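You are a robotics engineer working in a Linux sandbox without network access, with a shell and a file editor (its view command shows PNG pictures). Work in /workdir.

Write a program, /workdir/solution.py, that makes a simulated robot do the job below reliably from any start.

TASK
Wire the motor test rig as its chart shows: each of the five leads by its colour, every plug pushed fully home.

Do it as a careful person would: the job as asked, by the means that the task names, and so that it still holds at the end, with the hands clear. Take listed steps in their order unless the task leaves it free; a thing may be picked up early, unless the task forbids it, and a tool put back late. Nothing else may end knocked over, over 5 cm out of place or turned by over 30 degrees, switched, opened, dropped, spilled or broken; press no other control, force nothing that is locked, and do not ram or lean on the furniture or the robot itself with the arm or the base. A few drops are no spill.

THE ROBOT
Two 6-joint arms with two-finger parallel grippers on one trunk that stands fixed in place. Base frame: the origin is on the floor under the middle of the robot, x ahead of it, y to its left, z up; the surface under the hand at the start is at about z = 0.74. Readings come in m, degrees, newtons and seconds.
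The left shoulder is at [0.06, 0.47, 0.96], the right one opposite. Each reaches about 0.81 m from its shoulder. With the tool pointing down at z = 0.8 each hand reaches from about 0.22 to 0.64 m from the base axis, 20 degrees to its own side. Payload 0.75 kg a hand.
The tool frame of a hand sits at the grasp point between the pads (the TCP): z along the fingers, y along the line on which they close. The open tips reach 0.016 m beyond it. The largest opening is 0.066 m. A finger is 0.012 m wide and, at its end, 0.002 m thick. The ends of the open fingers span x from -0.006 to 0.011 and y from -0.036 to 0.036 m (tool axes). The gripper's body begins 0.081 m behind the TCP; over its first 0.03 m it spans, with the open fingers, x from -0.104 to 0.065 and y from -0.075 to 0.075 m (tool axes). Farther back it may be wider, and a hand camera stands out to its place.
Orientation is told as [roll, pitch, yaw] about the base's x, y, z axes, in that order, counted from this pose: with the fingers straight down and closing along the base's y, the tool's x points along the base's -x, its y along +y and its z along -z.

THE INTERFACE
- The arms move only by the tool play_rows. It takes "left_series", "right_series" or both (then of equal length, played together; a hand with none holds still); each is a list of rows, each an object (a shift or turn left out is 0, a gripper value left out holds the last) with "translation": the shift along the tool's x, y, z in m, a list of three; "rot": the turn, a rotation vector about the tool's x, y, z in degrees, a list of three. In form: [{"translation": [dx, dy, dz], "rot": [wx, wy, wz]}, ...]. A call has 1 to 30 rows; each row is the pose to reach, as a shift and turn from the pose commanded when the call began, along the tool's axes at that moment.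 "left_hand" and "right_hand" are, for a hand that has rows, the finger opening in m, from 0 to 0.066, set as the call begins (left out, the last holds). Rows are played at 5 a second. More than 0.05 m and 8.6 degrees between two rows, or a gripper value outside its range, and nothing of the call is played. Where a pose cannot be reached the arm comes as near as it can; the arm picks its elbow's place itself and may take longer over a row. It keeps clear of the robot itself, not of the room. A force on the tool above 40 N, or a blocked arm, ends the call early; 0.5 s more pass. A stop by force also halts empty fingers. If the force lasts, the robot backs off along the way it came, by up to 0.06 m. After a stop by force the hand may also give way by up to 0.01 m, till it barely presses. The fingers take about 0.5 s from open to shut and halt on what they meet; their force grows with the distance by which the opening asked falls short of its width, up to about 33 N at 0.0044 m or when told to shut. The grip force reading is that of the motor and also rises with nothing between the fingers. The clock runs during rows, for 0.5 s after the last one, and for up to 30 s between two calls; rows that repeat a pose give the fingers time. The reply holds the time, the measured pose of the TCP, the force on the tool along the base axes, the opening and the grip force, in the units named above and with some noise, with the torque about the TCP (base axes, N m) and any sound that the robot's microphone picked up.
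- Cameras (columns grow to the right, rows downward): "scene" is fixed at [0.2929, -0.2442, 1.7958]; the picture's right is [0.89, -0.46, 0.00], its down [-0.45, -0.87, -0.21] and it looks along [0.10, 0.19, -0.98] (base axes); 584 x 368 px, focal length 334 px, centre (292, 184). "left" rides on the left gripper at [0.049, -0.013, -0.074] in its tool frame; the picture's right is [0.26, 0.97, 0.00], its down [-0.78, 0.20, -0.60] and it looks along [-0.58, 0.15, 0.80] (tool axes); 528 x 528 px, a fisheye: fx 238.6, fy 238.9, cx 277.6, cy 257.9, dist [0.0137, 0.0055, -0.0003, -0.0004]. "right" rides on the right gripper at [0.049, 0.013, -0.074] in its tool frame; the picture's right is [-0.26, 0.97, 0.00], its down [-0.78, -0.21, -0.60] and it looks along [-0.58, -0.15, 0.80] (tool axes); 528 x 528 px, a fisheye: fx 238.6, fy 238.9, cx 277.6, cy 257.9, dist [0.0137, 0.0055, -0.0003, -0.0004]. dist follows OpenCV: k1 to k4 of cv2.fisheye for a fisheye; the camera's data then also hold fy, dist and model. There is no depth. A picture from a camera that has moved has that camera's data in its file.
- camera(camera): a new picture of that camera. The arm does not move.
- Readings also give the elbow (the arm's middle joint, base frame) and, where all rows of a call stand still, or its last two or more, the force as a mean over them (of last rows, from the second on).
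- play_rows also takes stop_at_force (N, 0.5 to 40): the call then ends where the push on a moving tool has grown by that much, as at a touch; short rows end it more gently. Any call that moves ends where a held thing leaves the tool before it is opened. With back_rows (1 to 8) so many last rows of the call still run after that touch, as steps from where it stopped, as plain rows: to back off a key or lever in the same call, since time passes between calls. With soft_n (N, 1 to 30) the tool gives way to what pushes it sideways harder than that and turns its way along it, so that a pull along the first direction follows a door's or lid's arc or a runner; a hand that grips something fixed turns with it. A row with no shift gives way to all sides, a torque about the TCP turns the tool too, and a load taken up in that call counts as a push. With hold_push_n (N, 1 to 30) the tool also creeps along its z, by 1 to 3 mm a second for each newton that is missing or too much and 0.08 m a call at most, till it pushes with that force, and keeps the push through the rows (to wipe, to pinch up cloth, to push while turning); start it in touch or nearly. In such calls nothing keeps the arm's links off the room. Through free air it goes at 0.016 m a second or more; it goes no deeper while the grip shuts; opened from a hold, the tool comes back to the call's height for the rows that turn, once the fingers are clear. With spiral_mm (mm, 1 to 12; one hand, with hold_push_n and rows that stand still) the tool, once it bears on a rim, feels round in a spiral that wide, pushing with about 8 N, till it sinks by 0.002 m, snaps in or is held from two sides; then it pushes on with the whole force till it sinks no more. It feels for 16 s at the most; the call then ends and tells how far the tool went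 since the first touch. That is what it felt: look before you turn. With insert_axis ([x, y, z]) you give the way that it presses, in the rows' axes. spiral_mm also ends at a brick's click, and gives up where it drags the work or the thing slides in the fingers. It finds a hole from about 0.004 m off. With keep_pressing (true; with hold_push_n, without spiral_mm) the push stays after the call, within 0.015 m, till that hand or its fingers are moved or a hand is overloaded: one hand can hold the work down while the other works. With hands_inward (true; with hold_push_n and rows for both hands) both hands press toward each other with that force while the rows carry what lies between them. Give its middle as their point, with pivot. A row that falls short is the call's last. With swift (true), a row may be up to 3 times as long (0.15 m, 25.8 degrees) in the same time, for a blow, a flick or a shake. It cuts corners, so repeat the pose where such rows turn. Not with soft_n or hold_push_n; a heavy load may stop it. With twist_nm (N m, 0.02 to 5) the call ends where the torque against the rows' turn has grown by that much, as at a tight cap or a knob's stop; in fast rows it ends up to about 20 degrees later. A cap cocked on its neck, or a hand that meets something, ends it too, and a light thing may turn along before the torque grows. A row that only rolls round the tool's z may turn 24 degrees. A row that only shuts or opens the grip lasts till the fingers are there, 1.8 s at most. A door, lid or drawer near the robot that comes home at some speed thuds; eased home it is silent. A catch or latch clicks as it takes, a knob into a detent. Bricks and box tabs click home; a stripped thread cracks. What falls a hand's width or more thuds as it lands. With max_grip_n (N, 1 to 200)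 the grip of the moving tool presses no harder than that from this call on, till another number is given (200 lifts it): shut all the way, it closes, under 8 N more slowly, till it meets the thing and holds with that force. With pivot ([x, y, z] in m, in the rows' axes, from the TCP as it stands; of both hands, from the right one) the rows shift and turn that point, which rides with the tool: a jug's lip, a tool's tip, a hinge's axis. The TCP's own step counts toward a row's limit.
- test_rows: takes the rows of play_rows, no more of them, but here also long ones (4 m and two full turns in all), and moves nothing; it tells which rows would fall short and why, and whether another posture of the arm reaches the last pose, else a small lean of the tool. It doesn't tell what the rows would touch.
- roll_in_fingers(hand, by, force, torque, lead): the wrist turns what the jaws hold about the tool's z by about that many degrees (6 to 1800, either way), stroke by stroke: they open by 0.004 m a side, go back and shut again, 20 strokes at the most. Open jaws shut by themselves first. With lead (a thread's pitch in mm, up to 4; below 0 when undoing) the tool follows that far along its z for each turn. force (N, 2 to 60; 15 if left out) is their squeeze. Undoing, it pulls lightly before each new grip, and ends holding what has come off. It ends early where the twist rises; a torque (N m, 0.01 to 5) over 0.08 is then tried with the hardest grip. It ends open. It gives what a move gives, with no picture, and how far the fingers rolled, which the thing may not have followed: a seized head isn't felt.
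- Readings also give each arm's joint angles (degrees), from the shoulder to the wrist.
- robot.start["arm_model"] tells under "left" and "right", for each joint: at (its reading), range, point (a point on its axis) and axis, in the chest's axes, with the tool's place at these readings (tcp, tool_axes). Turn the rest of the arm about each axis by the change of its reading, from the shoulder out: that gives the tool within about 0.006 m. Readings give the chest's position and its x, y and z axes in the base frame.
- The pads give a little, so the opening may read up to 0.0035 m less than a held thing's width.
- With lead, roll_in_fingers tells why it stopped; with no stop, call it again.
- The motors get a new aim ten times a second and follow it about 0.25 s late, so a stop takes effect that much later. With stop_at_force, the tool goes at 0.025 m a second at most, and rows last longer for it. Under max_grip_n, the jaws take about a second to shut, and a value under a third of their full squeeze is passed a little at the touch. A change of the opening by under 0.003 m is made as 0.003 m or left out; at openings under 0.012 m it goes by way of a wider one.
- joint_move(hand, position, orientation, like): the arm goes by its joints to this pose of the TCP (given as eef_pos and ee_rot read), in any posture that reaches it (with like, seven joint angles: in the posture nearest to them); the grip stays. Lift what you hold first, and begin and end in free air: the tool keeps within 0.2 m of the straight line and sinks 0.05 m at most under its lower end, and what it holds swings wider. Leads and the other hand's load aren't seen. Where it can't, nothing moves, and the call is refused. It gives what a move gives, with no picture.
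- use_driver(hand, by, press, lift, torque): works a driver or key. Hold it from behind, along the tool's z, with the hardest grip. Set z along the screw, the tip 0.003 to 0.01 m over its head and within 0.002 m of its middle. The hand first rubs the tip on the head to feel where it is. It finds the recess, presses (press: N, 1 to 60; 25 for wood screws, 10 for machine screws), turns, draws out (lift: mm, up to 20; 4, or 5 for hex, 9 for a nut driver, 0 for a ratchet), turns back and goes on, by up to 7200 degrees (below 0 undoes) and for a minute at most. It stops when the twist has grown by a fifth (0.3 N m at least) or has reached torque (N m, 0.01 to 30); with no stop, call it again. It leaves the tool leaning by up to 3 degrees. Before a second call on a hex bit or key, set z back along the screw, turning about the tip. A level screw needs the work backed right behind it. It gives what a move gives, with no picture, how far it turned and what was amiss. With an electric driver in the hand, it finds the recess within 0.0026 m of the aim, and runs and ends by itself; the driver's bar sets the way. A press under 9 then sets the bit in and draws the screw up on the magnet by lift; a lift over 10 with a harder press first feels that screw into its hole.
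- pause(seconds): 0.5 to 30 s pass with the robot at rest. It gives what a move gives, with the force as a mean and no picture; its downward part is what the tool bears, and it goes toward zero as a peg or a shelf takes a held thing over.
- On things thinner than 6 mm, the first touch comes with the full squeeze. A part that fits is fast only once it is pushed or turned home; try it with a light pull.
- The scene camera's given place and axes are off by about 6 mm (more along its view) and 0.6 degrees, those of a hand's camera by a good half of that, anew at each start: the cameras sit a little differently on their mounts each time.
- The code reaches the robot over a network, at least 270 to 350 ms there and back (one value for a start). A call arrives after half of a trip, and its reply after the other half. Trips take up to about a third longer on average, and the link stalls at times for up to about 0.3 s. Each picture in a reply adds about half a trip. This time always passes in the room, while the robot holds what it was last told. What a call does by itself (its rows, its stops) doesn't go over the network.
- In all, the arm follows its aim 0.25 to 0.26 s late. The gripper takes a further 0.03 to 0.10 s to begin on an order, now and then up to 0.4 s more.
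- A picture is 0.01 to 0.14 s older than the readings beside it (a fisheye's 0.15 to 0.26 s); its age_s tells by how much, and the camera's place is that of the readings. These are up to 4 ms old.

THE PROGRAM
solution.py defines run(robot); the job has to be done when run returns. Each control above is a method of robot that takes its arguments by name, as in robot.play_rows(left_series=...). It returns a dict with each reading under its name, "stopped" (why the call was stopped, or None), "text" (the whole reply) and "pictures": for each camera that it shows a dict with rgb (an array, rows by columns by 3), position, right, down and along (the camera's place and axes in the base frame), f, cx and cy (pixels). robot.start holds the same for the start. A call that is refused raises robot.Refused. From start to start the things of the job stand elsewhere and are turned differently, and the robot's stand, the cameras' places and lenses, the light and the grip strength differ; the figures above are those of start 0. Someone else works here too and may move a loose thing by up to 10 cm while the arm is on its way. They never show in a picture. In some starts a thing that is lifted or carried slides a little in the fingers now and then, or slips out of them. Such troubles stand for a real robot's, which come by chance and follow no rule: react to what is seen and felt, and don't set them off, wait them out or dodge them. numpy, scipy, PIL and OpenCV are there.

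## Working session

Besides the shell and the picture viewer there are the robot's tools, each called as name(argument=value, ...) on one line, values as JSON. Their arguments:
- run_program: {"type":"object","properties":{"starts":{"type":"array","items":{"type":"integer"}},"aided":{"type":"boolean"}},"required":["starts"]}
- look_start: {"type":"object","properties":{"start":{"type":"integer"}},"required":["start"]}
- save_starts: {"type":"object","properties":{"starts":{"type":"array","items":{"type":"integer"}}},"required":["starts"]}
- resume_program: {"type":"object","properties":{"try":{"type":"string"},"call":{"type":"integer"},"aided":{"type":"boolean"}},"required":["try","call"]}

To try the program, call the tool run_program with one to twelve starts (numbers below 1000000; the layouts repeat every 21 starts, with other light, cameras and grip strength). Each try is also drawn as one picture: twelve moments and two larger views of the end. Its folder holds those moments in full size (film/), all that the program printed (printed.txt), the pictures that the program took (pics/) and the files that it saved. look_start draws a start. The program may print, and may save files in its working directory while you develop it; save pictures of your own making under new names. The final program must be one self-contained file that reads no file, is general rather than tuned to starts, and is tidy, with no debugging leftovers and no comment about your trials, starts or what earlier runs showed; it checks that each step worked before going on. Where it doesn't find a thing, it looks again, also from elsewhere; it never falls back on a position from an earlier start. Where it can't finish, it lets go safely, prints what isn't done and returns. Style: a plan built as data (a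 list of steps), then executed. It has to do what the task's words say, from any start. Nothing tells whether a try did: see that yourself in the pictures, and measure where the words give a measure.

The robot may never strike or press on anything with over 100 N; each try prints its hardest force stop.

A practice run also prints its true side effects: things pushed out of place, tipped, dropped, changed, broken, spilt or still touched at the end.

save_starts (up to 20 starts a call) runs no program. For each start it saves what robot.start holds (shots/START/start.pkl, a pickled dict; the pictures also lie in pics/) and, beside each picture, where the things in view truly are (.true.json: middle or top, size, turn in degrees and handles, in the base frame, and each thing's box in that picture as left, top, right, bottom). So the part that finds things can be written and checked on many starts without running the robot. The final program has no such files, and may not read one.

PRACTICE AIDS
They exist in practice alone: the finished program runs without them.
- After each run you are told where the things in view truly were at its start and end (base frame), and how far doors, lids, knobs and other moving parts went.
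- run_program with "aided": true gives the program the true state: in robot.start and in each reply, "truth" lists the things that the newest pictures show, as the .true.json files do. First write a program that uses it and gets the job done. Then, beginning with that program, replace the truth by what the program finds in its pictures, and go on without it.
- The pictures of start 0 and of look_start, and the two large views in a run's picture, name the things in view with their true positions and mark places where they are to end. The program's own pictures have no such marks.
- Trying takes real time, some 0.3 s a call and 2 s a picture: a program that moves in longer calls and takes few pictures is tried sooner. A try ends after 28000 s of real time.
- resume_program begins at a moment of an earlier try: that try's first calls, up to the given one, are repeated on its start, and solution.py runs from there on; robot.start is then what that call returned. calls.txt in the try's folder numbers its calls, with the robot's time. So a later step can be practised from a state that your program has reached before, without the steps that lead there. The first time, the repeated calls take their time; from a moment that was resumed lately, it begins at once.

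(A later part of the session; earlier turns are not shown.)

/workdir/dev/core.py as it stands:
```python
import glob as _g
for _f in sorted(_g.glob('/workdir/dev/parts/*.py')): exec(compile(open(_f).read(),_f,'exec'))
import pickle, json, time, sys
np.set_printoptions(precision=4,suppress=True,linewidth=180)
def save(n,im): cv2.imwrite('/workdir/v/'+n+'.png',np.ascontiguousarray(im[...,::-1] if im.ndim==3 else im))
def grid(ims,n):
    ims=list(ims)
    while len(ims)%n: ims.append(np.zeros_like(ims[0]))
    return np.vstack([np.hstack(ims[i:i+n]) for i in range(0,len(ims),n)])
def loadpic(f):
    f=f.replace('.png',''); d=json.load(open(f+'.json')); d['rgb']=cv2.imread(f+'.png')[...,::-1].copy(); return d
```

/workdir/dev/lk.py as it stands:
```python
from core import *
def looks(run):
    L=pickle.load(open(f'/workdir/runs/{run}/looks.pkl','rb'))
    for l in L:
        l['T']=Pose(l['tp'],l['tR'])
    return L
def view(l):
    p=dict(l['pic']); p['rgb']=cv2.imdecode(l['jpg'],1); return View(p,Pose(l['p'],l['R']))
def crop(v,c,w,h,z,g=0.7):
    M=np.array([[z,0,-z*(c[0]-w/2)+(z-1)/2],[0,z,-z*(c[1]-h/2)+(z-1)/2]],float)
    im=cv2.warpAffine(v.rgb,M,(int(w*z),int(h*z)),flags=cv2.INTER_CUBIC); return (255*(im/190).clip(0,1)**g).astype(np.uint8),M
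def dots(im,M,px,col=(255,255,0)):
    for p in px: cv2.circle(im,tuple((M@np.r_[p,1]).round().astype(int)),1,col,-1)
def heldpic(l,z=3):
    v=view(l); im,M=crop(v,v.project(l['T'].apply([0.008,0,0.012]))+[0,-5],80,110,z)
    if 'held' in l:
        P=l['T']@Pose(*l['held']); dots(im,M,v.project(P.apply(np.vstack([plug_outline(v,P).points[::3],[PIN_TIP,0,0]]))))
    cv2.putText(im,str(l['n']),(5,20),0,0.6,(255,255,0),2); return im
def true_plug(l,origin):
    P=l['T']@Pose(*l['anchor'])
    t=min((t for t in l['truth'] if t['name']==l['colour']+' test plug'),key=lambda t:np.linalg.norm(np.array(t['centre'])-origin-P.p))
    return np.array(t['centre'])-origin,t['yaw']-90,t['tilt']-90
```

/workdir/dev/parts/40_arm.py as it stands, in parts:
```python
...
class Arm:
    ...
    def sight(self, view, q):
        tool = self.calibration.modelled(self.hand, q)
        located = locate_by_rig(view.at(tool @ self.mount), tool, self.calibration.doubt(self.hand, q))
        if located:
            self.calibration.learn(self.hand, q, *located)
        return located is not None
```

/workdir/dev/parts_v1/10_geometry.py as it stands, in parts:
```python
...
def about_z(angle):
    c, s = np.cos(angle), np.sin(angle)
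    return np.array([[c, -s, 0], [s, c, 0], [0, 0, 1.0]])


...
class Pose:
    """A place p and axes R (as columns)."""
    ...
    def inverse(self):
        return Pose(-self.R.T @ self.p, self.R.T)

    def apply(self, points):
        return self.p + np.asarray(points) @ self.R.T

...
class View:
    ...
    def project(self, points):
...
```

View /workdir/v/a.png

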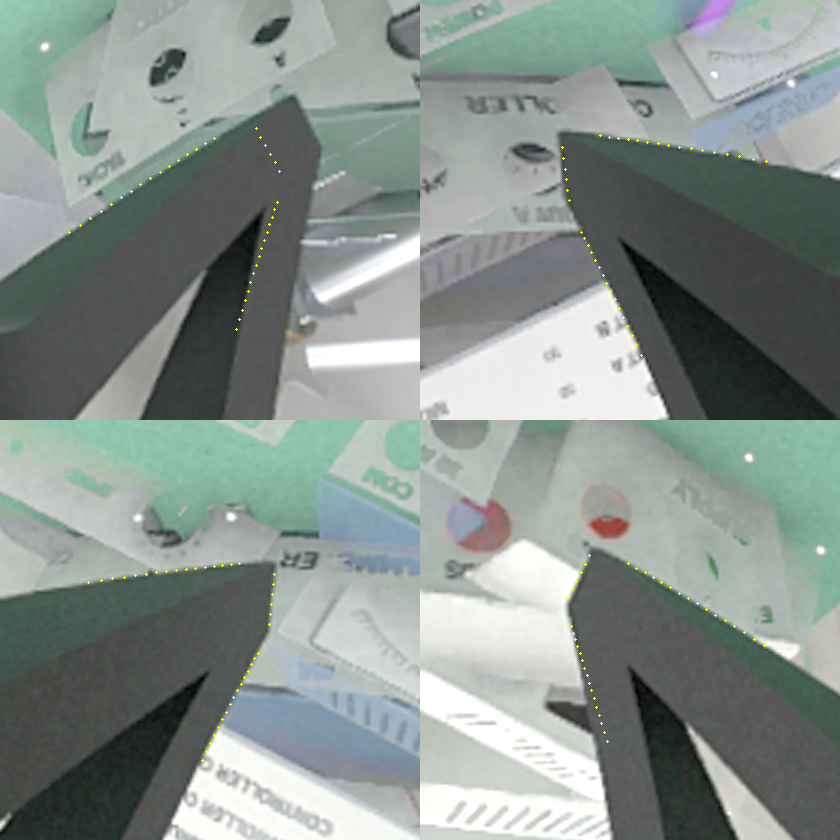

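```bash
cd /workdir/runs; grep -E "PLUG_IN|pinch|pick|probe|RECOVER|SEARCH|RESEAT|lay_down|!!|held|insert |depth|grip 0 " 010_start2/log.txt | cut -c1-140
```

```text
 23    47 PLUG_IN red 2
 24    51  pick left red [-45.5 188.3   5.9] y-0 p-0.7 r-1 tilt 30
 30    61   grip 0 0.0109 [-46.  186.9  20. ]
 30    61   pinch True [-46.4 186.7   6.6] y-1 p-3.6 r1 [-2.   0.8 26. ]
 31    63  picked [ -6.3   0.  -11.8] y0 p-29.9 r0
 31    63  insert 2 y 0.207 roll -0.0
 33    66     held [-0.9  0.1 -0.4] y-0 p5.0 r-0 tip [-1.   0.1  1.9] 0.52 0.0109
 38    75  probe True 0 left red
 40    78       !! ['heard: snap']
 44    83 PLUG_IN red 3
 44    83  pick left red [-48.2  98.7   5.9] y-2 p-0.5 r0 tilt 30
 50    94   grip 0 0.0112 [-48.8  96.1  20.4]
 50    94   pinch True [-48.3  98.6   6. ] y-1 p-0.7 r-1 [-2.   0.8 26. ]
 51    95  picked [ -6.7   0.  -12.7] y0 p-30.1 r0
 51    95  insert 3 y 0.14 roll -0.0
 53    98     held [-0.5  0.1  0.7] y-0 p-1.0 r-0 tip [-0.5  0.   0.3] 0.48 0.0109
 58   107  probe True 0 left red
 60   110       !! ['heard: snap']
 64   116 PLUG_IN black 6
 64   116  pick left black [-71.  288.3   6. ] y19 p-0.6 r-1 tilt 35
 71   128   grip 0 0.0109 [-73.5 290.   19. ]
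 71   128   pinch True [-70.7 289.1   5.3] y18 p1.2 r4 [-2.   0.8 26. ]
 72   130  picked [ -6.2   0.  -12.4] y0 p-35.2 r0
 72   130  insert 6 y -0.013 roll -12.0
 74   134     held [-0.   0.3 -0.2] y0 p-0.4 r-0 tip [-0.   0.3 -0.4] 0.78 0.0109
 79   143  probe True 0 left black
 82   148       !! ['heard: snap']
 86   153 PLUG_IN black 1
 86   153  pick left black [-98.6 372.1   5.9] y18 p-0.1 r0 tilt 35
 88   159  picked False
 88   159 SEARCH black 1
 90   163  pick left black [-115.3  311.4    5.9] y68 p-0.2 r-0 tilt 30
 97   178   grip 0 0.0112 [-116.9  313.5   20. ]
 97   178   pinch True [-114.5  312.2    5. ] y68 p2.1 r3 [-2.   0.8 26. ]
 98   180  picked [ -8.3   0.  -12.6] y0 p-30.1 r0
 98   180  insert 1 y 0.255 roll -0.0
100   185     held [-0.9  0.5 -1.8] y0 p-8.4 r0 tip [-1.2  0.5 -5.8] 0.64 0.0109
105   194  probe False 0 left black
109   200  probe False 0 left black
113   206  probe False 1.1 left black
117   212  probe False -1.1 left black
119   214     held [-0.1 -0.  -0.2] y-0 p1.0 r0 tip [-0.1 -0.   0.3] 0.56 0.0109
123   221  probe False 0 left black
127   227  probe False 2.0 left black
132   234  probe False -2.0 left black
135   239  probe False 0 left black
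135   239 RECOVER Setback("the pin doesn't find the hole")
136   241  lay_down [-90. 260.   6.] y0 p0.0 r0
140   249 PLUG_IN blue 8
141   254  pick right blue [-114.8 -276.7    5.8] y-26 p-0.4 r1 tilt 30
147   265   grip 0 0.0109 [-117.3 -277.8   19.9]
147   265   pinch True [-115.4 -276.6    6.4] y-27 p-1.1 r-0 [-2.   0.8 26. ]
148   267  picked [ -5.5   0.  -12.3] y0 p-30.1 r0
148   267  insert 8 y -0.101 roll 0.0
150   271     held [-0.1 -0.2  0.6] y-0 p0.3 r0 tip [-0.1 -0.2  0.8] 0.71 0.0109
154   278  probe False 0 right blue
159   285  probe True 0 right blue
161   288       !! ['heard: snap']
165   294 PLUG_IN yellow 5
166   299  pick left yellow [-118.7 -122.     6. ] y-19 p-0.5 r-1 tilt 45
168   305 RECOVER Setback('another lead lies in the way')
168   305 PLUG_IN purple 9
169   312  pick right purple [-132.    29.8    5.8] y-5 p-0.3 r1 tilt 35
176   325   grip 0 0.0112 [-140.9   32.7   19.6]
176   325   pinch True [-132.4   29.2    6.2] y-6 p-0.9 r-1 [-8.   0.8 26. ]
177   326  picked [ -0.3   0.  -16. ] y0 p-35.4 r0
177   326  insert 9 y -0.145 roll 0.0
179   331     held [-0.1 -0.1  0.4] y-0 p2.2 r0 tip [-0.1 -0.1  1.4] 0.31 0.0109
182   338  probe False 0 right purple
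185   343  probe False 0 right purple
190   351  probe True 1.1 right purple
191   353       !! ['heard: snap']
195   358 PLUG_IN purple 11
195   358  pick right purple [-140.1  -58.8    5.7] y-7 p-1.2 r-0 tilt 30
197   362  picked False
197   362  pick right purple [-132.2  -71.     5.9] y27 p-0.5 r1 tilt 30
204   375   grip 0 0.0112 [-134.1  -69.9   19.8]
204   375   pinch True [-132.5  -70.9    6.1] y28 p-1.8 r3 [-2.   0.8 26. ]
205   377  picked [ -5.7   0.  -12.4] y0 p-30.1 r0
205   377  insert 11 y -0.257 roll 0.0
207   381     held [-0.2 -0.2  2.2] y0 p2.4 r-0 tip [-0.3 -0.   3.3] 0.68 0.0112
212   389  probe True 0 right purple
213   391       !! ['heard: snap']
217   396 PLUG_IN yellow 7
217   396  pick right yellow [-144.7 -205.9    5.9] y-19 p-0.5 r0 tilt 30
223   407   grip 0 0.0109 [-145.6 -204.9   19.4]
223   407   pinch True [-144.5 -205.5    5.5] y-17 p0.8 r0 [-2.   0.8 26. ]
224   409  picked [ -6.1   0.  -12.5] y0 p-30.0 r0
224   409  insert 7 y -0.057 roll 6.0
226   413     held [ 0.1 -0.3  0.9] y-0 p0.2 r0 tip [ 0.1 -0.3  1. ] 0.97 0.0109
231   422  probe True 0 right yellow
232   423       !! ['heard: snap']
236   428 PLUG_IN blue 10
236   428  pick right blue [-149.8 -352.6    5.8] y-64 p-0.4 r-1 tilt 30
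242   441   grip 0 0.0112 [-152.3 -346.3   19.4]
242   441   pinch True [-151.9 -345.4    6.1] y-71 p-2.4 r-2 [-2.   0.8 26. ]
243   443  picked [ -6.7   0.  -11.4] y0 p-30.0 r0
243   443  insert 10 y -0.211 roll 0.0
245   448     held [ 0.  -0.3  1.4] y0 p2.7 r-0 tip [-0.  -0.2  2.6] 0.71 0.0109
249   455  probe False 0 right blue
253   461  probe False 0 right blue
256   466  probe False 1.1 right blue
261   473  probe True -1.1 right blue
262   474       !! ['heard: snap']
269   488     depth 2 13.8
269   488     depth 3 13.8
269   488     depth 1 None
271   491     depth 2 13.5
271   491     depth 1 None
273   495     depth 2 12.8
273   495     depth 1 None
275   499     depth 3 14.0
275   499     depth 5 None
275   499     depth 7 14.1
275   499     depth 6 None
277   502     depth 3 13.5
277   502     depth 5 None
277   502     depth 6 None
279   505     depth 3 13.9
279   505     depth 5 None
279   505     depth 6 None
281   508     depth 5 None
281   508     depth 7 14.4
281   508     depth 6 None
281   508     depth 8 13.5
283   512     depth 5 None
283   512     depth 7 14.1
283   512     depth 6 None
285   514     depth 5 None
285   514     depth 7 14.1
285   514     depth 6 None
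285   514     depth 8 13.6
288   525     depth 7 14.4
288   525     depth 8 13.5
288   525     depth 10 13.6
288   525     depth 9 13.0
290   528     depth 10 13.4
290   528     depth 9 13.5
290   528     depth 11 13.4
290   528 PLUG_IN black 1
291   532  pick left black [-146.  414.    6.] y-48 p-0.4 r-1 tilt 30
293   539  picked False
293   539  pick left black [-122.   318.     6.1] y79 p-0.2 r1 tilt 30
296   550  picked False
296   550  pick left black [-40.6 393.5   6. ] y-164 p-0.2 r-1 tilt 30
300   567  picked False
300   567  pick left black [-103.8  310.     6.1] y79 p-0.5 r-1 tilt 30
304   584  picked False
304   584  pick left black [-148.5  407.2    5.9] y-87 p0.6 r1 tilt 30
307   595  picked False
307   595  pick left black [-188.3  315.9    6.1] y40 p-0.4 r1 tilt 30
310   607  picked False
310   607  pick left black [-161.8  419.2    5.9] y-126 p0.5 r1 tilt 30
313   619  picked False
313   619  pick left black [-250.6  372.2    6. ] y2 p-0.3 r0 tilt 20
316   628  picked False
316   628 RECOVER Setback("the plug couldn't be picked up")
316   628 PLUG_IN yellow 5
317   632  pick right yellow [-118.2 -121.3    5.8] y-17 p-1.0 r-1 tilt 20
319   637  picked False
319   637 SEARCH yellow 5
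323   649  pick right yellow [-106.1 -116.2    6. ] y117 p0.2 r2 tilt 20
326   657  picked False
328   666  pick left yellow [-105.9 -115.4    5.9] y-62 p-0.1 r1 tilt 35
330   671  picked False
330   671 SEARCH yellow 5
333   681  pick right yellow [ -7.  -99.1   6. ] y1 p0.2 r-1 tilt 30
335   686  picked False
335   686  pick right yellow [-115.5 -109.7    6. ] y11 p0.2 r-1 tilt 20
337   690  picked False
338   695  pick left yellow [-106.3 -115.5    6. ] y-57 p-0.2 r-0 tilt 35
343   705  picked False
343   705  pick left yellow [-106.3 -115.4    6.1] y-58 p0.1 r-2 tilt 35
350   716   grip 0 0.0109 [-112.4 -106.5   27.7]
350   716   pinch True [-107.5 -112.3   11.1] y-57 p-3.7 r-4 [-8.   0.8 26. ]
351   717  picked [ -2.4   0.  -18.1] y0 p-35.6 r0
351   717  insert 5 y 0.052 roll -0.0
353   722     held [ 0.5 -0.9  0.3] y0 p7.0 r-0 tip [ 0.3 -0.9  3.6] 0.29 0.0112
353   722 RECOVER Setback('the plug has slipped in the fingers')
353   722  lay_down [-110.   40.    6.] y0 p0.0 r0
357   732 PLUG_IN black 1
357   732  pick left black [-159.4   40.9    5.9] y114 p-0.9 r-0 tilt 0
359   738  picked False
361   747  pick right black [ -48.4 -148.1    6. ] y176 p0.3 r-3 tilt 0
364   758  picked False
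366   769  pick left black [-26.9  47.7   5.8] y-178 p0.3 r2 tilt -20
369   780  picked False
371   791  pick right black [ -73.3 -407.9    6. ] y172 p-0.4 r-1 tilt 20
374   802  picked False
376   814  pick left black [-46.8 385.4   6. ] y-155 p-0.7 r1 tilt 30
379   824  picked False
379   824  pick left black [-140.9  386.1    6. ] y-28 p-0.5 r1 tilt 35
381   832  picked False
381   832 RECOVER Setback("the plug couldn't be picked up")
381   832 PLUG_IN yellow 5
381   832  pick left yellow [-78.1  10.6   6.2] y21 p-0.1 r3 tilt 30
384   841  picked False
384   841  pick left yellow [-110.   40.    6.] y0 p0.0 r0 tilt 30
386   845  picked False
386   845  pick left yellow [-54.8  14.    5.9] y21 p0.3 r-2 tilt 35
388   849  picked False
388   849  pick left yellow [-86.2  25.6   6. ] y-115 p0.1 r-1 tilt 15
391   860  picked False
391   860  pick left yellow [-74.3   5.5   6.1] y20 p-0.2 r1 tilt 35
394   870  picked False
394   870  pick left yellow [-60.   24.7   6.2] y21 p0.4 r-1 tilt 35
396   874  picked False
396   874 SEARCH yellow 5
398   877  pick left yellow [-63.3   9.8   5.9] y22 p0.0 r-2 tilt 35
400   882  picked False
400   882 SEARCH yellow 5
402   886  pick left yellow [-64.1   9.4   6. ] y24 p-0.0 r-1 tilt 35
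404   890  picked False
404   890 RECOVER Setback("the plug couldn't be picked up")
404   890 PLUG_IN black 1
405   896  pick right black [-194.5 -444.2    6. ] y18 p-0.3 r3 tilt 0
407   899  picked False
408   903  pick left black [-133.4  407.5    5.9] y11 p0.2 r-1 tilt 35
410   908  picked False
411   913  pick right black [ -9.3 -61.    6.1] y45 p0.5 r-1 tilt 40
412   918       !! ['stopped in row 20 (right hand): the force on the tool passed its limit at 40 N (the readings are from after the stop); 
412   918 RECOVER Halted('stopped in row 20 (right hand): the force on the tool passed its limit at 40 N (the readings are from after the st
412   918 PLUG_IN black 6
412   918  pick right black [-166.6 -448.4    6. ] y105 p0.3 r-2 tilt 35
416   927  picked False
416   927  pick right black [-235.9 -372.5    6.2] y-20 p-0.8 r-1 tilt 35
419   939  picked False
419   939  pick right black [-131.3 -365.6    6. ] y165 p0.1 r-0 tilt 35
423   955  picked False
423   955  pick right black [-231.  -389.2    6.2] y41 p-0.9 r-1 tilt 25
426   963  picked False
426   963  pick right black [-200.8 -314.7    6. ] y-133 p0.1 r1 tilt 0
429   975  picked False
429   975  pick right black [-344.4 -423.8    6.1] y-0 p-0.2 r-0 tilt 15
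432   983  picked False
432   983  pick right black [-300.7 -495.5    6. ] y83 p-0.6 r-0 tilt 35
435   994  picked False
435   994  pick right black [-160.  -415.4    6. ] y168 p-0.7 r1 tilt 35
437  1000  picked False
437  1000 RECOVER Setback("the plug couldn't be picked up")
437  1000 PLUG_IN yellow 5
437  1000 SEARCH yellow 5
442  1019  pick left yellow [-63.5   9.5   5.9] y19 p-0.1 r-1 tilt 35
444  1023  picked False
444  1023 SEARCH yellow 5
451  1040  pick left yellow [-64.6  -2.4   6. ] y17 p-0.2 r0 tilt 35
453  1044  picked False
454  1048  pick left yellow [-88.8  -2.7   6.1] y163 p0.2 r-0 tilt -10
457  1062  picked False
457  1062 SEARCH yellow 5
462  1081  pick left yellow [-65.6   9.6   6. ] y21 p0.1 r-0 tilt 35
464  1084  picked False
464  1084 SEARCH yellow 5
468  1095  pick left yellow [-67.2   8.6   5.9] y20 p-0.4 r0 tilt 35
470  1098  picked False
470  1098 SEARCH yellow 5
474  1109  pick left yellow [-66.9   9.    5.9] y19 p-0.6 r0 tilt 35
476  1112  picked False
476  1112 SEARCH yellow 5
483  1130  pick left yellow [-64.4  -2.6   6. ] y16 p-0.3 r-0 tilt 35
485  1134  picked False
486  1138  pick left yellow [-89.5  -3.4   6.1] y168 p-0.0 r-1 tilt -10
489  1151  picked False
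489  1151 RECOVER Setback("the plug couldn't be picked up")
493  1167     depth 2 13.4
493  1167     depth 3 13.5
493  1167     depth 1 None
496  1173     depth 2 13.5
496  1173     depth 1 None
499  1180     depth 2 12.9
499  1180     depth 1 None
502  1188     depth 3 14.2
502  1188     depth 5 None
502  1188     depth 7 14.1
502  1188     depth 6 None
505  1194     depth 3 13.4
505  1194     depth 5 None
505  1194     depth 6 None
508  1200     depth 3 13.6
508  1200     depth 5 None
508  1200     depth 6 None
511  1206     depth 5 None
511  1206     depth 7 14.1
511  1206     depth 6 None
511  1206     depth 8 13.9
514  1212     depth 5 None
514  1212     depth 7 14.1
514  1212     depth 6 None
517  1218     depth 5 None
517  1218     depth 7 14.3
517  1218     depth 6 None
517  1218     depth 8 14.5
517  1218 PLUG_IN black 1
518  1225  pick right black [-275.8 -321.4    6. ] y-71 p-0.4 r-1 tilt 20
520  1231  picked False
520  1231  pick right black [-308.3 -443.1    5.9] y76 p0.3 r1 tilt 20
```

View /workdir/runs/010_start2/film.png

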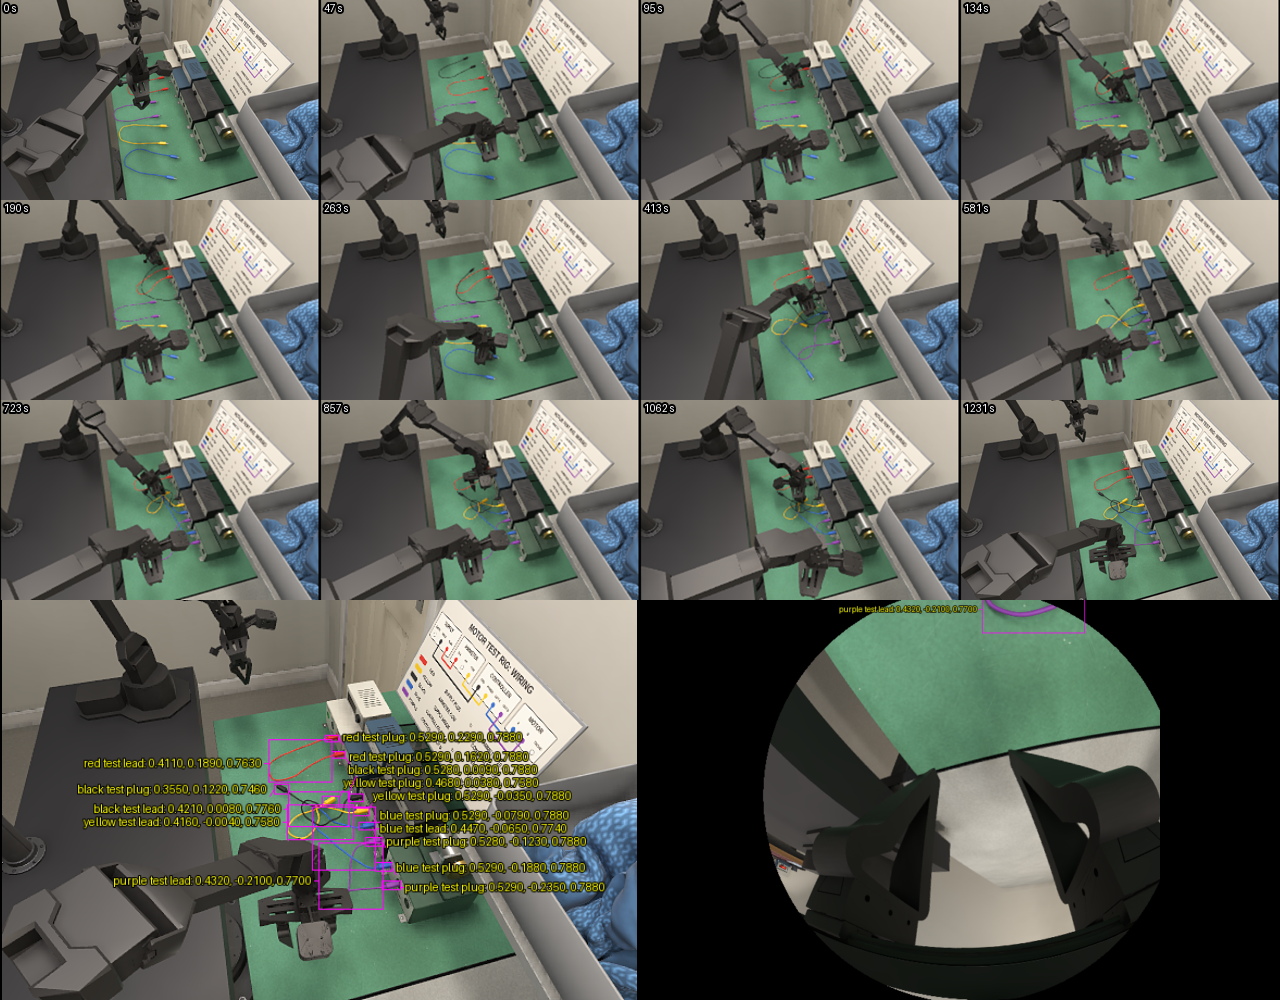

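```bash
cd /workdir/runs; cat > ../dev/brief.sh <<'E'
#!/bin/bash
# brief log
grep -E "PLUG_IN|pinch| pick |probe|RECOVER|SEARCH|RESEAT|lay_down|!!|held|insert |depth|mount|sight.*False" /workdir/runs/$1/log.txt | sed -E 's/^ *([0-9]+) +[0-9]+ +/\1 /; s/ +/ /g; s/ p-?[0-9.]+ r-?[0-9]+ tilt/ t/; s/\[.heard: snap.\]/SNAP/; s/ (left|right) (red|black|yellow|blue|purple)$//' | cut -c1-110 | awk '/PLUG_IN|RECOVER/{printf "\n%s",$0;next}{printf " | %s",$0}'; echo
E
chmod +x ../dev/brief.sh; ../dev/brief.sh 010_start3; ../dev/brief.sh 010_start5
```

```text
 | 6 mount [-4.6 0.2 7. 0.5 -0.7 0.3] | 17 mount [ 5.6 3.6 -5.8 -2.3 -0.3 1.1]
23 PLUG_IN black 6 | 23 pick right black [ -51.5 -238. 6. ] y-177 t 0 | 26 sight right False [0. 0. 0.] [0. 0. 0.] | 26 pick right black [-43.7 -47.8 6. ] y-177 t -20 | 30 pick left black [-144.5 332.8 6. ] y2 t 40 | 37 pinch True [-142.8 333. 4. ] y1 p3.3 r2 [-2. 0.8 26. ] | 38 insert 6 y -0.013 roll -6.0 | 40 held [0.5 0.3 1.8] y-0 p-2.7 r-0 tip [0.5 0.3 0.5] 0.75 0.0108 | 45 probe True 0 | 47 !! SNAP
51 PLUG_IN blue 8 | 52 pick right blue [ -68.1 -268.3 6.4] y-38 t 30 | 59 pinch True [ -67.9 -270.5 5.3] y-38 p0.7 r2 [ 1. 0.8 26. ] | 60 insert 8 y -0.101 roll 0.0 | 62 held [ 0. -0.3 1.2] y-0 p-1.3 r0 tip [ 0. -0.4 0.5] 0.82 0.0108 | 67 probe True 0 | 68 !! SNAP
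72 PLUG_IN yellow 7 | 72 pick right yellow [ -78.3 -198.3 6.1] y4 t 30 | 79 pinch True [ -77.4 -198.7 5.3] y5 p-0.5 r1 [-2. 0.8 26. ] | 80 insert 7 y -0.057 roll 6.0 | 82 held [-0.5 -0.4 1.3] y0 p-0.1 r0 tip [-0.5 -0.3 1.2] 0.66 0.0108 | 87 probe True 0 | 88 !! SNAP
92 PLUG_IN yellow 5 | 93 pick left yellow [ -84.1 -105.6 5.9] y-26 t 40 | 96 pick right yellow [-90.4 -92.8 5.9] y-150 t 0 | 99 SEARCH yellow 5 | 103 pick left yellow [ -84.7 -105.9 5.9] y-27 t 40 | 105 SEARCH yellow 5 | 107 pick left yellow [ -84.7 -106.1 5.9] y-28 t 40 | 109 SEARCH yellow 5 | 111 pick left yellow [ -84.8 -106.4 5.9] y-26 t 40 | 113 SEARCH yellow 5 | 115 pick left yellow [ -84.8 -106. 5.9] y-27 t 40 | 117 SEARCH yellow 5 | 119 pick left yellow [ -84.7 -106.1 5.9] y-26 t 40 | 121 SEARCH yellow 5 | 123 pick left yellow [ -84.8 -106.3 5.9] y-26 t 40
125 RECOVER Setback("the plug couldn't be picked up")
125 PLUG_IN purple 9 | 125 pick left purple [-93.7 62.3 5.9] y-14 t 20 | 131 pinch True [-93.3 62.5 5.7] y-13 p-2.0 r0 [-2. 0.8 26. ] | 132 lay_down [-250. -60. 6.] y0 p0.0 r0 | 137 pick right purple [-116.7 -21.1 5.8] y-20 t 30 | 139 pick right purple [-123.3 -26.2 5.9] y-1 t 30 | 146 !! ['stopped in row 1 (right hand): the force on the tool passed its limit at 40 N (the readings are from 
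146 RECOVER Halted('stopped in row 1 (right hand): the force on the tool passed its limit at 40 N (the reading
146 PLUG_IN red 3 | 149 pick left red [-109.3 113.3 5.9] y34 t 30 | 151 pick left red [-151.6 105.2 6.5] y43 t 30 | 157 pinch True [-151.7 104.3 8.4] y44 p-7.5 r-2 [-2. 0.8 26. ] | 158 insert 3 y 0.14 roll -0.0 | 160 held [-1. -0.2 -0.4] y0 p3.4 r-0 tip [-1. -0.1 1.2] 0.56 0.011 | 163 probe False 0 | 168 probe True 0 | 170 !! SNAP
174 PLUG_IN purple 11 | 175 pick right purple [-250. -60. 6.] y0 t 30 | 177 pick right purple [-244.9 -82.6 6. ] y-42 t 30 | 179 pick right purple [-123.1 -26.3 5.8] y-1 t 30 | 185 pinch True [-122.5 -26. 5.6] y-7 p-0.9 r-0 [-2. 0.8 26. ] | 186 insert 11 y -0.257 roll 0.0 | 188 held [-0.1 -0.4 1.1] y0 p0.6 r0 tip [-0.1 -0.3 1.4] 0.71 0.0108 | 193 probe True 0 | 194 !! SNAP
198 PLUG_IN blue 10 | 198 pick right blue [-116.6 -338.8 5.8] y-52 t 30 | 204 pinch True [-115.6 -336.7 6. ] y-61 p-2.2 r-1 [-2. 0.8 26. ] | 205 insert 10 y -0.211 roll 0.0 | 207 held [ 0.5 -0.2 0.5] y0 p0.3 r-0 tip [ 0.5 -0.2 0.6] 0.75 0.0108 | 212 probe True 0 | 214 !! SNAP
218 PLUG_IN black 1 | 219 pick left black [-129. 227.5 5.9] y42 t 30 | 221 pick left black [-160.4 206.8 5.9] y60 t 30 | 223 sight left False [0. 0. 0.] [0. 0. 0.] | 224 pick right black [-231.9 -183. 6. ] y70 t 10 | 227 pick left black [-182.5 300.7 6.1] y-46 t 35 | 229 pick left black [-145.6 212.4 5.9] y131 t 10 | 232 sight left False [0. 0. 0.] [0. 0. 0.] | 234 pick right black [ -63.4 -105.9 6. ] y145 t 0 | 239 pick left black [-70.5 294.2 6.1] y-155 t 0
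242 RECOVER Setback("the plug couldn't be picked up")
242 PLUG_IN red 2 | 242 pick left red [-156.8 112.9 5.8] y95 t 30 | 246 sight left False [0. 0. 0.] [0. 0. 0.]
246 RECOVER Setback('another lead lies in the way') | 248 depth 2 None | 248 depth 3 13.5 | 248 depth 1 None | 250 depth 2 None | 250 depth 1 None | 252 depth 2 None | 252 depth 1 None | 254 depth 2 None | 254 depth 3 13.5 | 254 depth 1 None | 256 depth 2 None | 256 depth 3 13.4 | 256 depth 1 None | 258 depth 2 None | 258 depth 3 13.3 | 258 depth 1 None | 260 depth 3 14.5 | 260 depth 5 None | 260 depth 7 13.1 | 260 depth 6 None | 262 depth 3 13.6 | 262 depth 5 None | 262 depth 6 None | 264 depth 3 14.1 | 264 depth 5 None | 264 depth 6 None | 266 depth 5 None | 266 depth 7 13.1 | 266 depth 6 None | 266 depth 8 13.8 | 268 depth 5 None | 268 depth 7 13.1 | 268 depth 6 None | 270 depth 5 None | 270 depth 7 12.2 | 270 depth 6 None | 270 depth 8 13.7 | 273 depth 7 13.5 | 273 depth 8 13.7 | 273 depth 10 13.7 | 273 depth 9 None | 275 depth 8 13.9 | 275 depth 10 14.1 | 275 depth 9 None | 275 depth 11 13.8 | 277 depth 7 14.0 | 277 depth 8 14.6 | 277 depth 10 14.3 | 277 depth 9 None | 277 depth 11 14.0
277 PLUG_IN yellow 5 | 278 pick left yellow [ -82.7 -104.6 6. ] y-29 t 40 | 285 pinch True [ -86.8 -102.5 9.6] y-31 p1.6 r-0 [ 1. 0.8 26. ] | 286 insert 5 y 0.052 roll -0.0 | 287 !! ['stopped in row 10 (left hand): the held thing left the tool; the commanded pose is now the measured o
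287 RECOVER Halted('stopped in row 10 (left hand): the held thing left the tool; the commanded pose is now the
288 PLUG_IN purple 9 | 288 SEARCH purple 9 | 294 pick left purple [-245.5 -82.2 6.2] y-124 t 20 | 297 sight left False [0. 0. 0.] [0. 0. 0.] | 299 sight left False [0. 0. 0.] [0. 0. 0.] | 302 pinch False [-244.6 -82.2 9.3] y-125 p0.6 r-16 [-2. 0.8 26. ] | 306 pinch False [-244.6 -82.2 9.3] y-125 p0.6 r-16 [-2. 5. 26.] | 307 pick left purple [-245.3 -84.2 6.2] y-127 t 20 | 309 sight left False [0. 0. 0.] [0. 0. 0.] | 311 sight left False [0. 0. 0.] [0. 0. 0.] | 314 pinch False [-249.4 -79.9 8.5] y-125 p-4.5 r8 [ 1. 0.8 26. ] | 318 pinch False [-249.4 -79.9 8.5] y-125 p-4.5 r8 [ 1. 5. 26.] | 319 pick left purple [-250.5 -81. 5.9] y-126 t 20 | 321 sight left False [0. 0. 0.] [0. 0. 0.] | 323 sight left False [0. 0. 0.] [0. 0. 0.] | 326 pinch False [-249.6 -77.1 8.2] y-129 p1.6 r-7 [-5. 0.8 26. ] | 328 pinch True [-249.6 -77.1 8.2] y-129 p1.6 r-7 [-5. 5. 26.] | 329 lay_down [-250. -120. 6.] y-20 p0.0 r0 | 335 pick right purple [-250. -120. 6.] y-20 t 30 | 337 SEARCH purple 9 | 339 pick right purple [-242.4 -119.4 6.2] y-62 t 30 | 341 SEARCH purple 9 | 343 pick right purple [-242.2 -119.6 6.2] y-62 t 30 | 345 SEARCH purple 9 | 347 pick right purple [-242.4 -119.9 6.2] y-62 t 30 | 349 SEARCH purple 9 | 351 pick right purple [-242.2 -119.6 6.2] y-62 t 30 | 357 pinch True [-241.6 -118.9 8.6] y-62 p-3.5 r19 [-2. 0.8 26. ] | 358 insert 9 y -0.145 roll 0.0 | 360 held [ 0.2 -0.2 1.2] y0 p0.6 r0 tip [ 0.2 -0.1 1.5] 0.5 0.011 | 365 probe True 0 | 366 !! SNAP
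370 PLUG_IN black 1 | 371 pick left black [-166.9 105.2 6. ] y97 t 30 | 374 sight left False [0. 0. 0.] [0. 0. 0.] | 376 sight left False [0. 0. 0.] [0. 0. 0.] | 379 pinch True [-165.4 91.4 6.1] y104 p0.0 r4 [ 1. 0.8 20. ] | 380 insert 1 y 0.255 roll 6.0 | 383 held [ 0.6 0.1 -0.1] y-0 p-0.0 r0 tip [ 0.6 0. -0.1] 0.79 0.0108 | 388 probe True 0 | 390 !! SNAP
394 PLUG_IN red 2 | 394 pick left red [-143.8 115.8 5.9] y77 t 30 | 398 sight left False [0. 0. 0.] [0. 0. 0.] | 400 pinch True [-143.8 116.8 7.9] y78 p-2.9 r1 [-2. 0.8 26. ] | 401 insert 2 y 0.207 roll -0.0 | 403 held [-0.7 -0.1 -0.5] y0 p1.7 r-0 tip [-0.7 -0.1 0.3] 0.73 0.0108 | 406 probe False 0 | 410 probe False 0 | 415 probe True 1.1 | 417 !! SNAP
421 PLUG_IN yellow 5 | 421 pick left yellow [-59.6 -71.6 6.2] y-20 t 40 | 427 pinch False [-57.9 -71.6 4.9] y-20 p1.0 r-2 [-2. 0.8 26. ] | 429 pinch False [-57.9 -71.6 4.9] y-20 p1.0 r-2 [-2. 5. 26.] | 430 pick left yellow [-58.8 -71.3 6. ] y-20 t 40 | 436 pinch False [-58.8 -72.4 6.5] y-24 p-0.8 r1 [ 1. 0.8 26. ] | 438 pinch False [-58.8 -72.4 6.5] y-24 p-0.8 r1 [ 1. 5. 26.] | 439 pick left yellow [-58.3 -72.5 6. ] y-24 t 35 | 441 SEARCH yellow 5 | 449 pick left yellow [-71.3 -61.4 5.9] y139 t -30 | 452 pick left yellow [-56.6 -70.3 6.2] y-26 t 40 | 455 SEARCH yellow 5 | 463 pick left yellow [-72.2 -61.4 6.1] y138 t -30 | 466 pick left yellow [-56.5 -70.4 6.1] y-24 t 40 | 469 SEARCH yellow 5 | 477 pick left yellow [-71.5 -61.4 6. ] y138 t -30
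480 RECOVER Setback("the plug couldn't be picked up")
480 PLUG_IN yellow 5 | 480 pick left yellow [-56.6 -70.2 6.3] y-24 t 40 | 483 SEARCH yellow 5 | 493 pick left yellow [-56.8 -68.1 6. ] y-23 t 35 | 496 pick right yellow [-113.4 -59.5 6.1] y46 t 20 | 499 pick left yellow [-56.5 -69.7 5.9] y-23 t 40 | 501 SEARCH yellow 5 | 508 SEARCH yellow 5 | 517 pick left yellow [-71.2 -61.6 6. ] y136 t -30 | 520 pick left yellow [-56.2 -70.4 6. ] y-24 t 40
 | 6 mount [ 6. 2.2 -3.3 -1. -0.4 6.4] | 6 sight left False [0. 0. 0.] [0. 0. 0.] | 6 sight left False [0. 0. 0.] [0. 0. 0.] | 8 sight left False [0. 0. 0.] [0. 0. 0.] | 10 sight left False [0. 0. 0.] [0. 0. 0.]
14 RECOVER Setback("the left camera can't make out the rig") | 23 mount [ 2.2 3.3 -2.1 1.3 -1.8 -6.6] | 23 sight right False [0. 0. 0.] [0. 0. 0.] | 36 mount [ 6. 2.3 -3.5 -0.1 -0.1 5.9]
38 PLUG_IN blue 10 | 39 pick right blue [ -53.3 -324.1 6. ] y38 t 45 | 47 pinch True [ -53. -323.5 6.1] y38 p-0.3 r-0 [-2. 0.8 26. ] | 48 insert 10 y -0.211 roll 0.0 | 51 held [-0.4 -0.1 -0.4] y-0 p-0.8 r-0 tip [-0.4 -0.2 -0.8] 0.72 0.011 | 56 probe True 0 | 58 !! SNAP
62 PLUG_IN yellow 7 | 62 pick right yellow [ -55. -194.5 5.9] y5 t 25 | 69 pinch True [ -54.3 -194.6 5. ] y5 p0.0 r1 [-2. 0.8 26. ] | 70 insert 7 y -0.057 roll 0.0 | 72 held [ 0.5 -0.4 1.1] y-0 p2.8 r0 tip [ 0.4 -0.6 2.4] 0.86 0.011 | 76 probe False 0 | 80 probe False 0 | 85 probe True 1.1 | 86 !! SNAP
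90 PLUG_IN yellow 5 | 90 pick right yellow [ -63. -104.2 5.9] y-15 t 35 | 97 pinch True [ -63.1 -104.1 6.1] y-14 p-0.9 r-1 [-2. 0.8 26. ] | 98 insert 5 y 0.052 roll 12.0 | 100 held [-0.3 -0.2 -0.1] y-0 p1.1 r0 tip [-0.3 -0.3 0.4] 0.81 0.011 | 105 probe True 0 | 107 !! SNAP
111 PLUG_IN purple 11 | 111 pick right purple [-93.9 -54.8 5.9] y11 t 30 | 117 pinch True [-93.6 -54.8 5.9] y11 p-1.9 r-3 [-2. 0.8 26. ] | 118 insert 11 y -0.257 roll -6.0 | 120 held [0.3 0. 0.9] y0 p1.5 r0 tip [0.3 0.1 1.7] 0.53 0.011 | 125 probe True 0 | 126 !! SNAP
130 PLUG_IN red 2 | 131 pick left red [-103.8 81.2 5.9] y-5 t 30 | 137 pinch True [-103.8 80.4 6.2] y-6 p-1.0 r-2 [-2. 0.8 26. ] | 138 insert 2 y 0.207 roll -0.0 | 140 held [-0. 0.1 0.1] y-0 p-0.2 r-0 tip [-0. 0.1 0. ] 0.58 0.011 | 145 probe True 0 | 147 !! SNAP
151 PLUG_IN blue 8 | 152 pick right blue [ -99.9 -246.3 6. ] y149 t 15 | 155 pick right blue [-100.4 -245.8 5.9] y-28 t 30 | 158 SEARCH blue 8 | 160 pick right blue [ -99.8 -246.2 6. ] y-36 t 30 | 162 SEARCH blue 8 | 164 pick right blue [-100. -246.3 6. ] y-36 t 30 | 166 SEARCH blue 8 | 168 pick right blue [ -99.9 -246.5 6. ] y-37 t 30 | 170 SEARCH blue 8 | 172 pick right blue [ -99.8 -246. 6. ] y-37 t 30 | 174 SEARCH blue 8 | 176 pick right blue [ -99.9 -246.1 6. ] y-37 t 30 | 178 SEARCH blue 8 | 180 pick right blue [-100. -246.2 6. ] y-36 t 30
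182 RECOVER Setback("the plug couldn't be picked up")
182 PLUG_IN purple 9 | 182 pick right purple [-113.6 34.8 5.9] y56 t 25 | 189 pinch True [-112.6 35. 4.8] y56 p-2.2 r-3 [-2. 0.8 26. ] | 190 insert 9 y -0.145 roll 0.0 | 192 held [-1.9 -0.5 -0.1] y-0 p1.6 r0 tip [-1.9 -0.5 0.7] 0.6 0.011 | 197 probe True 0 | 199 !! SNAP
203 PLUG_IN red 3 | 204 pick left red [-108.6 -8.2 6. ] y-41 t 30 | 206 SEARCH red 3 | 215 SEARCH red 3 | 251 SEARCH red 3 | 261 SEARCH red 3 | 271 SEARCH red 3 | 297 SEARCH red 3 | 300 SEARCH red 3
309 RECOVER Setback("the plug couldn't be picked up")
309 PLUG_IN black 1 | 310 pick left black [-191.8 161.5 6.1] y146 t 10 | 313 sight left False [0. 0. 0.] [0. 0. 0.] | 313 pick left black [-27.4 382.2 5.9] y-163 t 0 | 315 sight left False [0. 0. 0.] [0. 0. 0.] | 315 pick left black [-176. 425.5 5.9] y0 t 0 | 318 sight left False [0. 0. 0.] [0. 0. 0.] | 318 pick left black [-137.5 229.7 6. ] y-35 t 15 | 320 pick left black [-186. 157.7 6.1] y146 t 0 | 323 sight left False [0. 0. 0.] [0. 0. 0.] | 323 pick left black [-71.7 117.9 6. ] y115 t 0 | 327 pick left black [-137.4 229.3 5.9] y-35 t 15
330 RECOVER Setback("the plug couldn't be picked up")
330 PLUG_IN black 6 | 331 pick right black [-40.1 -44.1 6. ] y-177 t -10 | 334 sight right False [0. 0. 0.] [0. 0. 0.] | 336 pick left black [-142.9 427.9 6.1] y-180 t -10 | 339 sight left False [0. 0. 0.] [0. 0. 0.] | 339 pick left black [-66.8 117. 6. ] y114 t 0 | 343 sight left False [0. 0. 0.] [0. 0. 0.] | 343 pick left black [-138.9 229.9 5.9] y-34 t 10 | 346 pick left black [-33.7 242.1 6. ] y-168 t -10 | 349 sight left False [0. 0. 0.] [0. 0. 0.] | 349 pick left black [-185.8 155. 6. ] y-33 t 45 | 357 pinch True [-185.6 157.5 5.9] y-34 p0.4 r1 [-2. 0.8 26. ] | 358 insert 6 y -0.013 roll -18.0 | 360 held [-0.1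 0.1 -0.1] y0 p-0.6 r-0 tip [-0.1 0.1 -0.4] 0.86 0.011 | 365 probe False 0 | 370 probe True 0 | 372 !! SNAP | 378 depth 2 13.7 | 378 depth 3 None | 378 depth 1 None | 380 depth 2 13.5 | 380 depth 1 None | 382 depth 2 12.6 | 382 depth 1 None | 384 depth 2 13.5 | 384 depth 3 None | 384 depth 5 13.7 | 386 depth 2 13.4 | 386 depth 3 None | 386 depth 1 None | 388 depth 2 12.7 | 388 depth 3 None | 388 depth 5 13.7 | 388 depth 1 None | 391 depth 5 14.2 | 391 depth 7 14.0 | 391 depth 6 None | 391 depth 8 None | 393 depth 5 14.1 | 393 depth 7 14.3 | 393 depth 6 4.3 | 393 depth 8 None | 393 depth 9 13.9 | 395 depth 5 14.5 | 395 depth 7 14.1 | 395 depth 6 None | 395 depth 8 None | 397 depth 7 13.9 | 397 depth 6 None | 397 depth 8 None | 397 depth 9 13.8 | 399 depth 7 13.9 | 399 depth 8 None | 399 depth 10 13.1 | 399 depth 9 13.9 | 401 depth 7 14.2 | 401 depth 6 None | 401 depth 8 None | 401 depth 10 13.2 | 401 depth 9 13.8 | 403 depth 10 13.3 | 403 depth 9 14.0 | 403 depth 11 13.2
403 PLUG_IN blue 8 | 403 pick right blue [ -99.7 -246.4 5.9] y-30 t 30 | 410 pinch True [-100.1 -245.9 6.7] y-29 p-0.1 r2 [ 1. 0.8 26. ] | 411 insert 8 y -0.101 roll 0.0 | 413 held [-0.8 -0. -1. ] y-0 p-1.1 r0 tip [-0.8 -0. -1.6] 0.67 0.011 | 418 probe True 0 | 420 !! SNAP
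424 PLUG_IN red 3 | 424 SEARCH red 3 | 427 SEARCH red 3 | 434 SEARCH red 3
442 RECOVER Setback("the plug couldn't be picked up")
442 PLUG_IN black 1 | 443 pick left black [-127.8 224.2 6. ] y51 t 30 | 447 sight left False [0. 0. 0.] [0. 0. 0.] | 449 pinch True [-127.5 224.8 4.8] y51 p1.6 r3 [-2. 0.8 26. ] | 450 insert 1 y 0.255 roll -0.0 | 452 held [-0.2 0.3 0.5] y0 p0.3 r-0 tip [-0.2 0.3 0.6] 0.94 0.011 | 457 probe True 0 | 459 !! SNAP
463 PLUG_IN red 3 | 463 SEARCH red 3 | 465 SEARCH red 3 | 472 SEARCH red 3 | 482 SEARCH red 3 | 485 SEARCH red 3 | 487 SEARCH red 3 | 496 SEARCH red 3
504 RECOVER Setback("the plug couldn't be picked up")
504 PLUG_IN red 3 | 504 SEARCH red 3 | 512 SEARCH red 3
```

```bash
cd /workdir/dev; tail -qn1 ../runs/010_*/log.txt; cat >> lk.py <<'E'
def at(run,n):
    L=looks(run) if run not in _C else _C[run]; _C[run]=L
    return min(L,key=lambda l:abs(l['n']-n))
_C={}
def origin(l): return l['rig'][:3]
def truths(l):
    B=Pose(l['rig'][:3],about_z(l['rig'][3])).inverse()
    return [(t['name'].split()[0],B.apply(t['centre']),t['yaw']-90,t['tilt']-90) for t in l['truth'] or [] if 'plug' in t['name']]
def zoom(l,p,w=130,z=2.4):
    v=view(l); im,M=crop(v,v.project(np.array(p)/1000),w,w,z); cv2.putText(im,str(l['n']),(5,20),0,0.6,(255,255,0),2); return im
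E
cat > t20.py <<'E'
from lk import *
S=[('010_start5',[(157,(-100,-246,6)),(160,(-100,-246,6)),(162,(-100,-246,6)),(206,(-108,-8,6))]),
('010_start3',[(95,(-84,-105,6)),(103,(-84,-105,6)),(105,(-84,-105,6)),(341,(-242,-120,6))]),
('010_start2',[(168,(-118,-122,6)),(319,(-118,-122,6)),(330,(-106,-116,6)),(400,(-63,10,6))]),
('010_start3',[(424,(-58,-71,6)),(441,(-58,-71,6)),(221,(-129,227,6)),(223,(-160,206,6))])]
ims=[]
for run,X in S:
    for n,p in X:
        l=at(run,n); ims.append(zoom(l,p)); t=min(truths(l),key=lambda t:np.linalg.norm(t[1]*1000-p)); print(run,l['n'],l['hand'],t[0],(t[1]*1000).round(),t[2:])
save('a',grid(ims,4))
E
python t20.py
```

```text
520   982 real 1180 cpu 31
520  1231 real 1608 cpu 41
520  1226 real 1790 cpu 46
520  1124 real 1373 cpu 51
010_start5 158 right blue [ -87. -244.    4.] (-28.0, 0)
010_start5 160 right blue [ -87. -244.    4.] (-28.0, 0)
010_start5 162 right blue [ -87. -244.    4.] (-28.0, 0)
010_start5 206 left yellow [ -4. -52.  46.] (0.0, 0)
010_start3 95 left yellow [ -77. -104.    7.] (-25.0, 0)
010_start3 103 left yellow [ -78. -104.    6.] (-25.0, 0)
010_start3 105 left yellow [ -78. -104.    6.] (-25.0, 0)
010_start3 341 right purple [-236. -120.    7.] (-61.0, 0)
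010_start2 168 left yellow [-120. -120.    5.] (-17.0, 0)
010_start2 319 right yellow [-109. -116.    4.] (-57.0, 0)
010_start2 330 left yellow [-109. -116.    4.] (-57.0, 0)
010_start2 400 left yellow [-76.  18.  16.] (30.0, 3)
010_start3 423 left yellow [-52. -69.   5.] (-20.0, 0)
010_start3 441 left yellow [-49. -67.   5.] (-24.0, 0)
010_start3 221 left red [-154.  119.    6.] (-264.0, 0)
010_start3 223 left red [-154.  119.    6.] (-264.0, 0)
```

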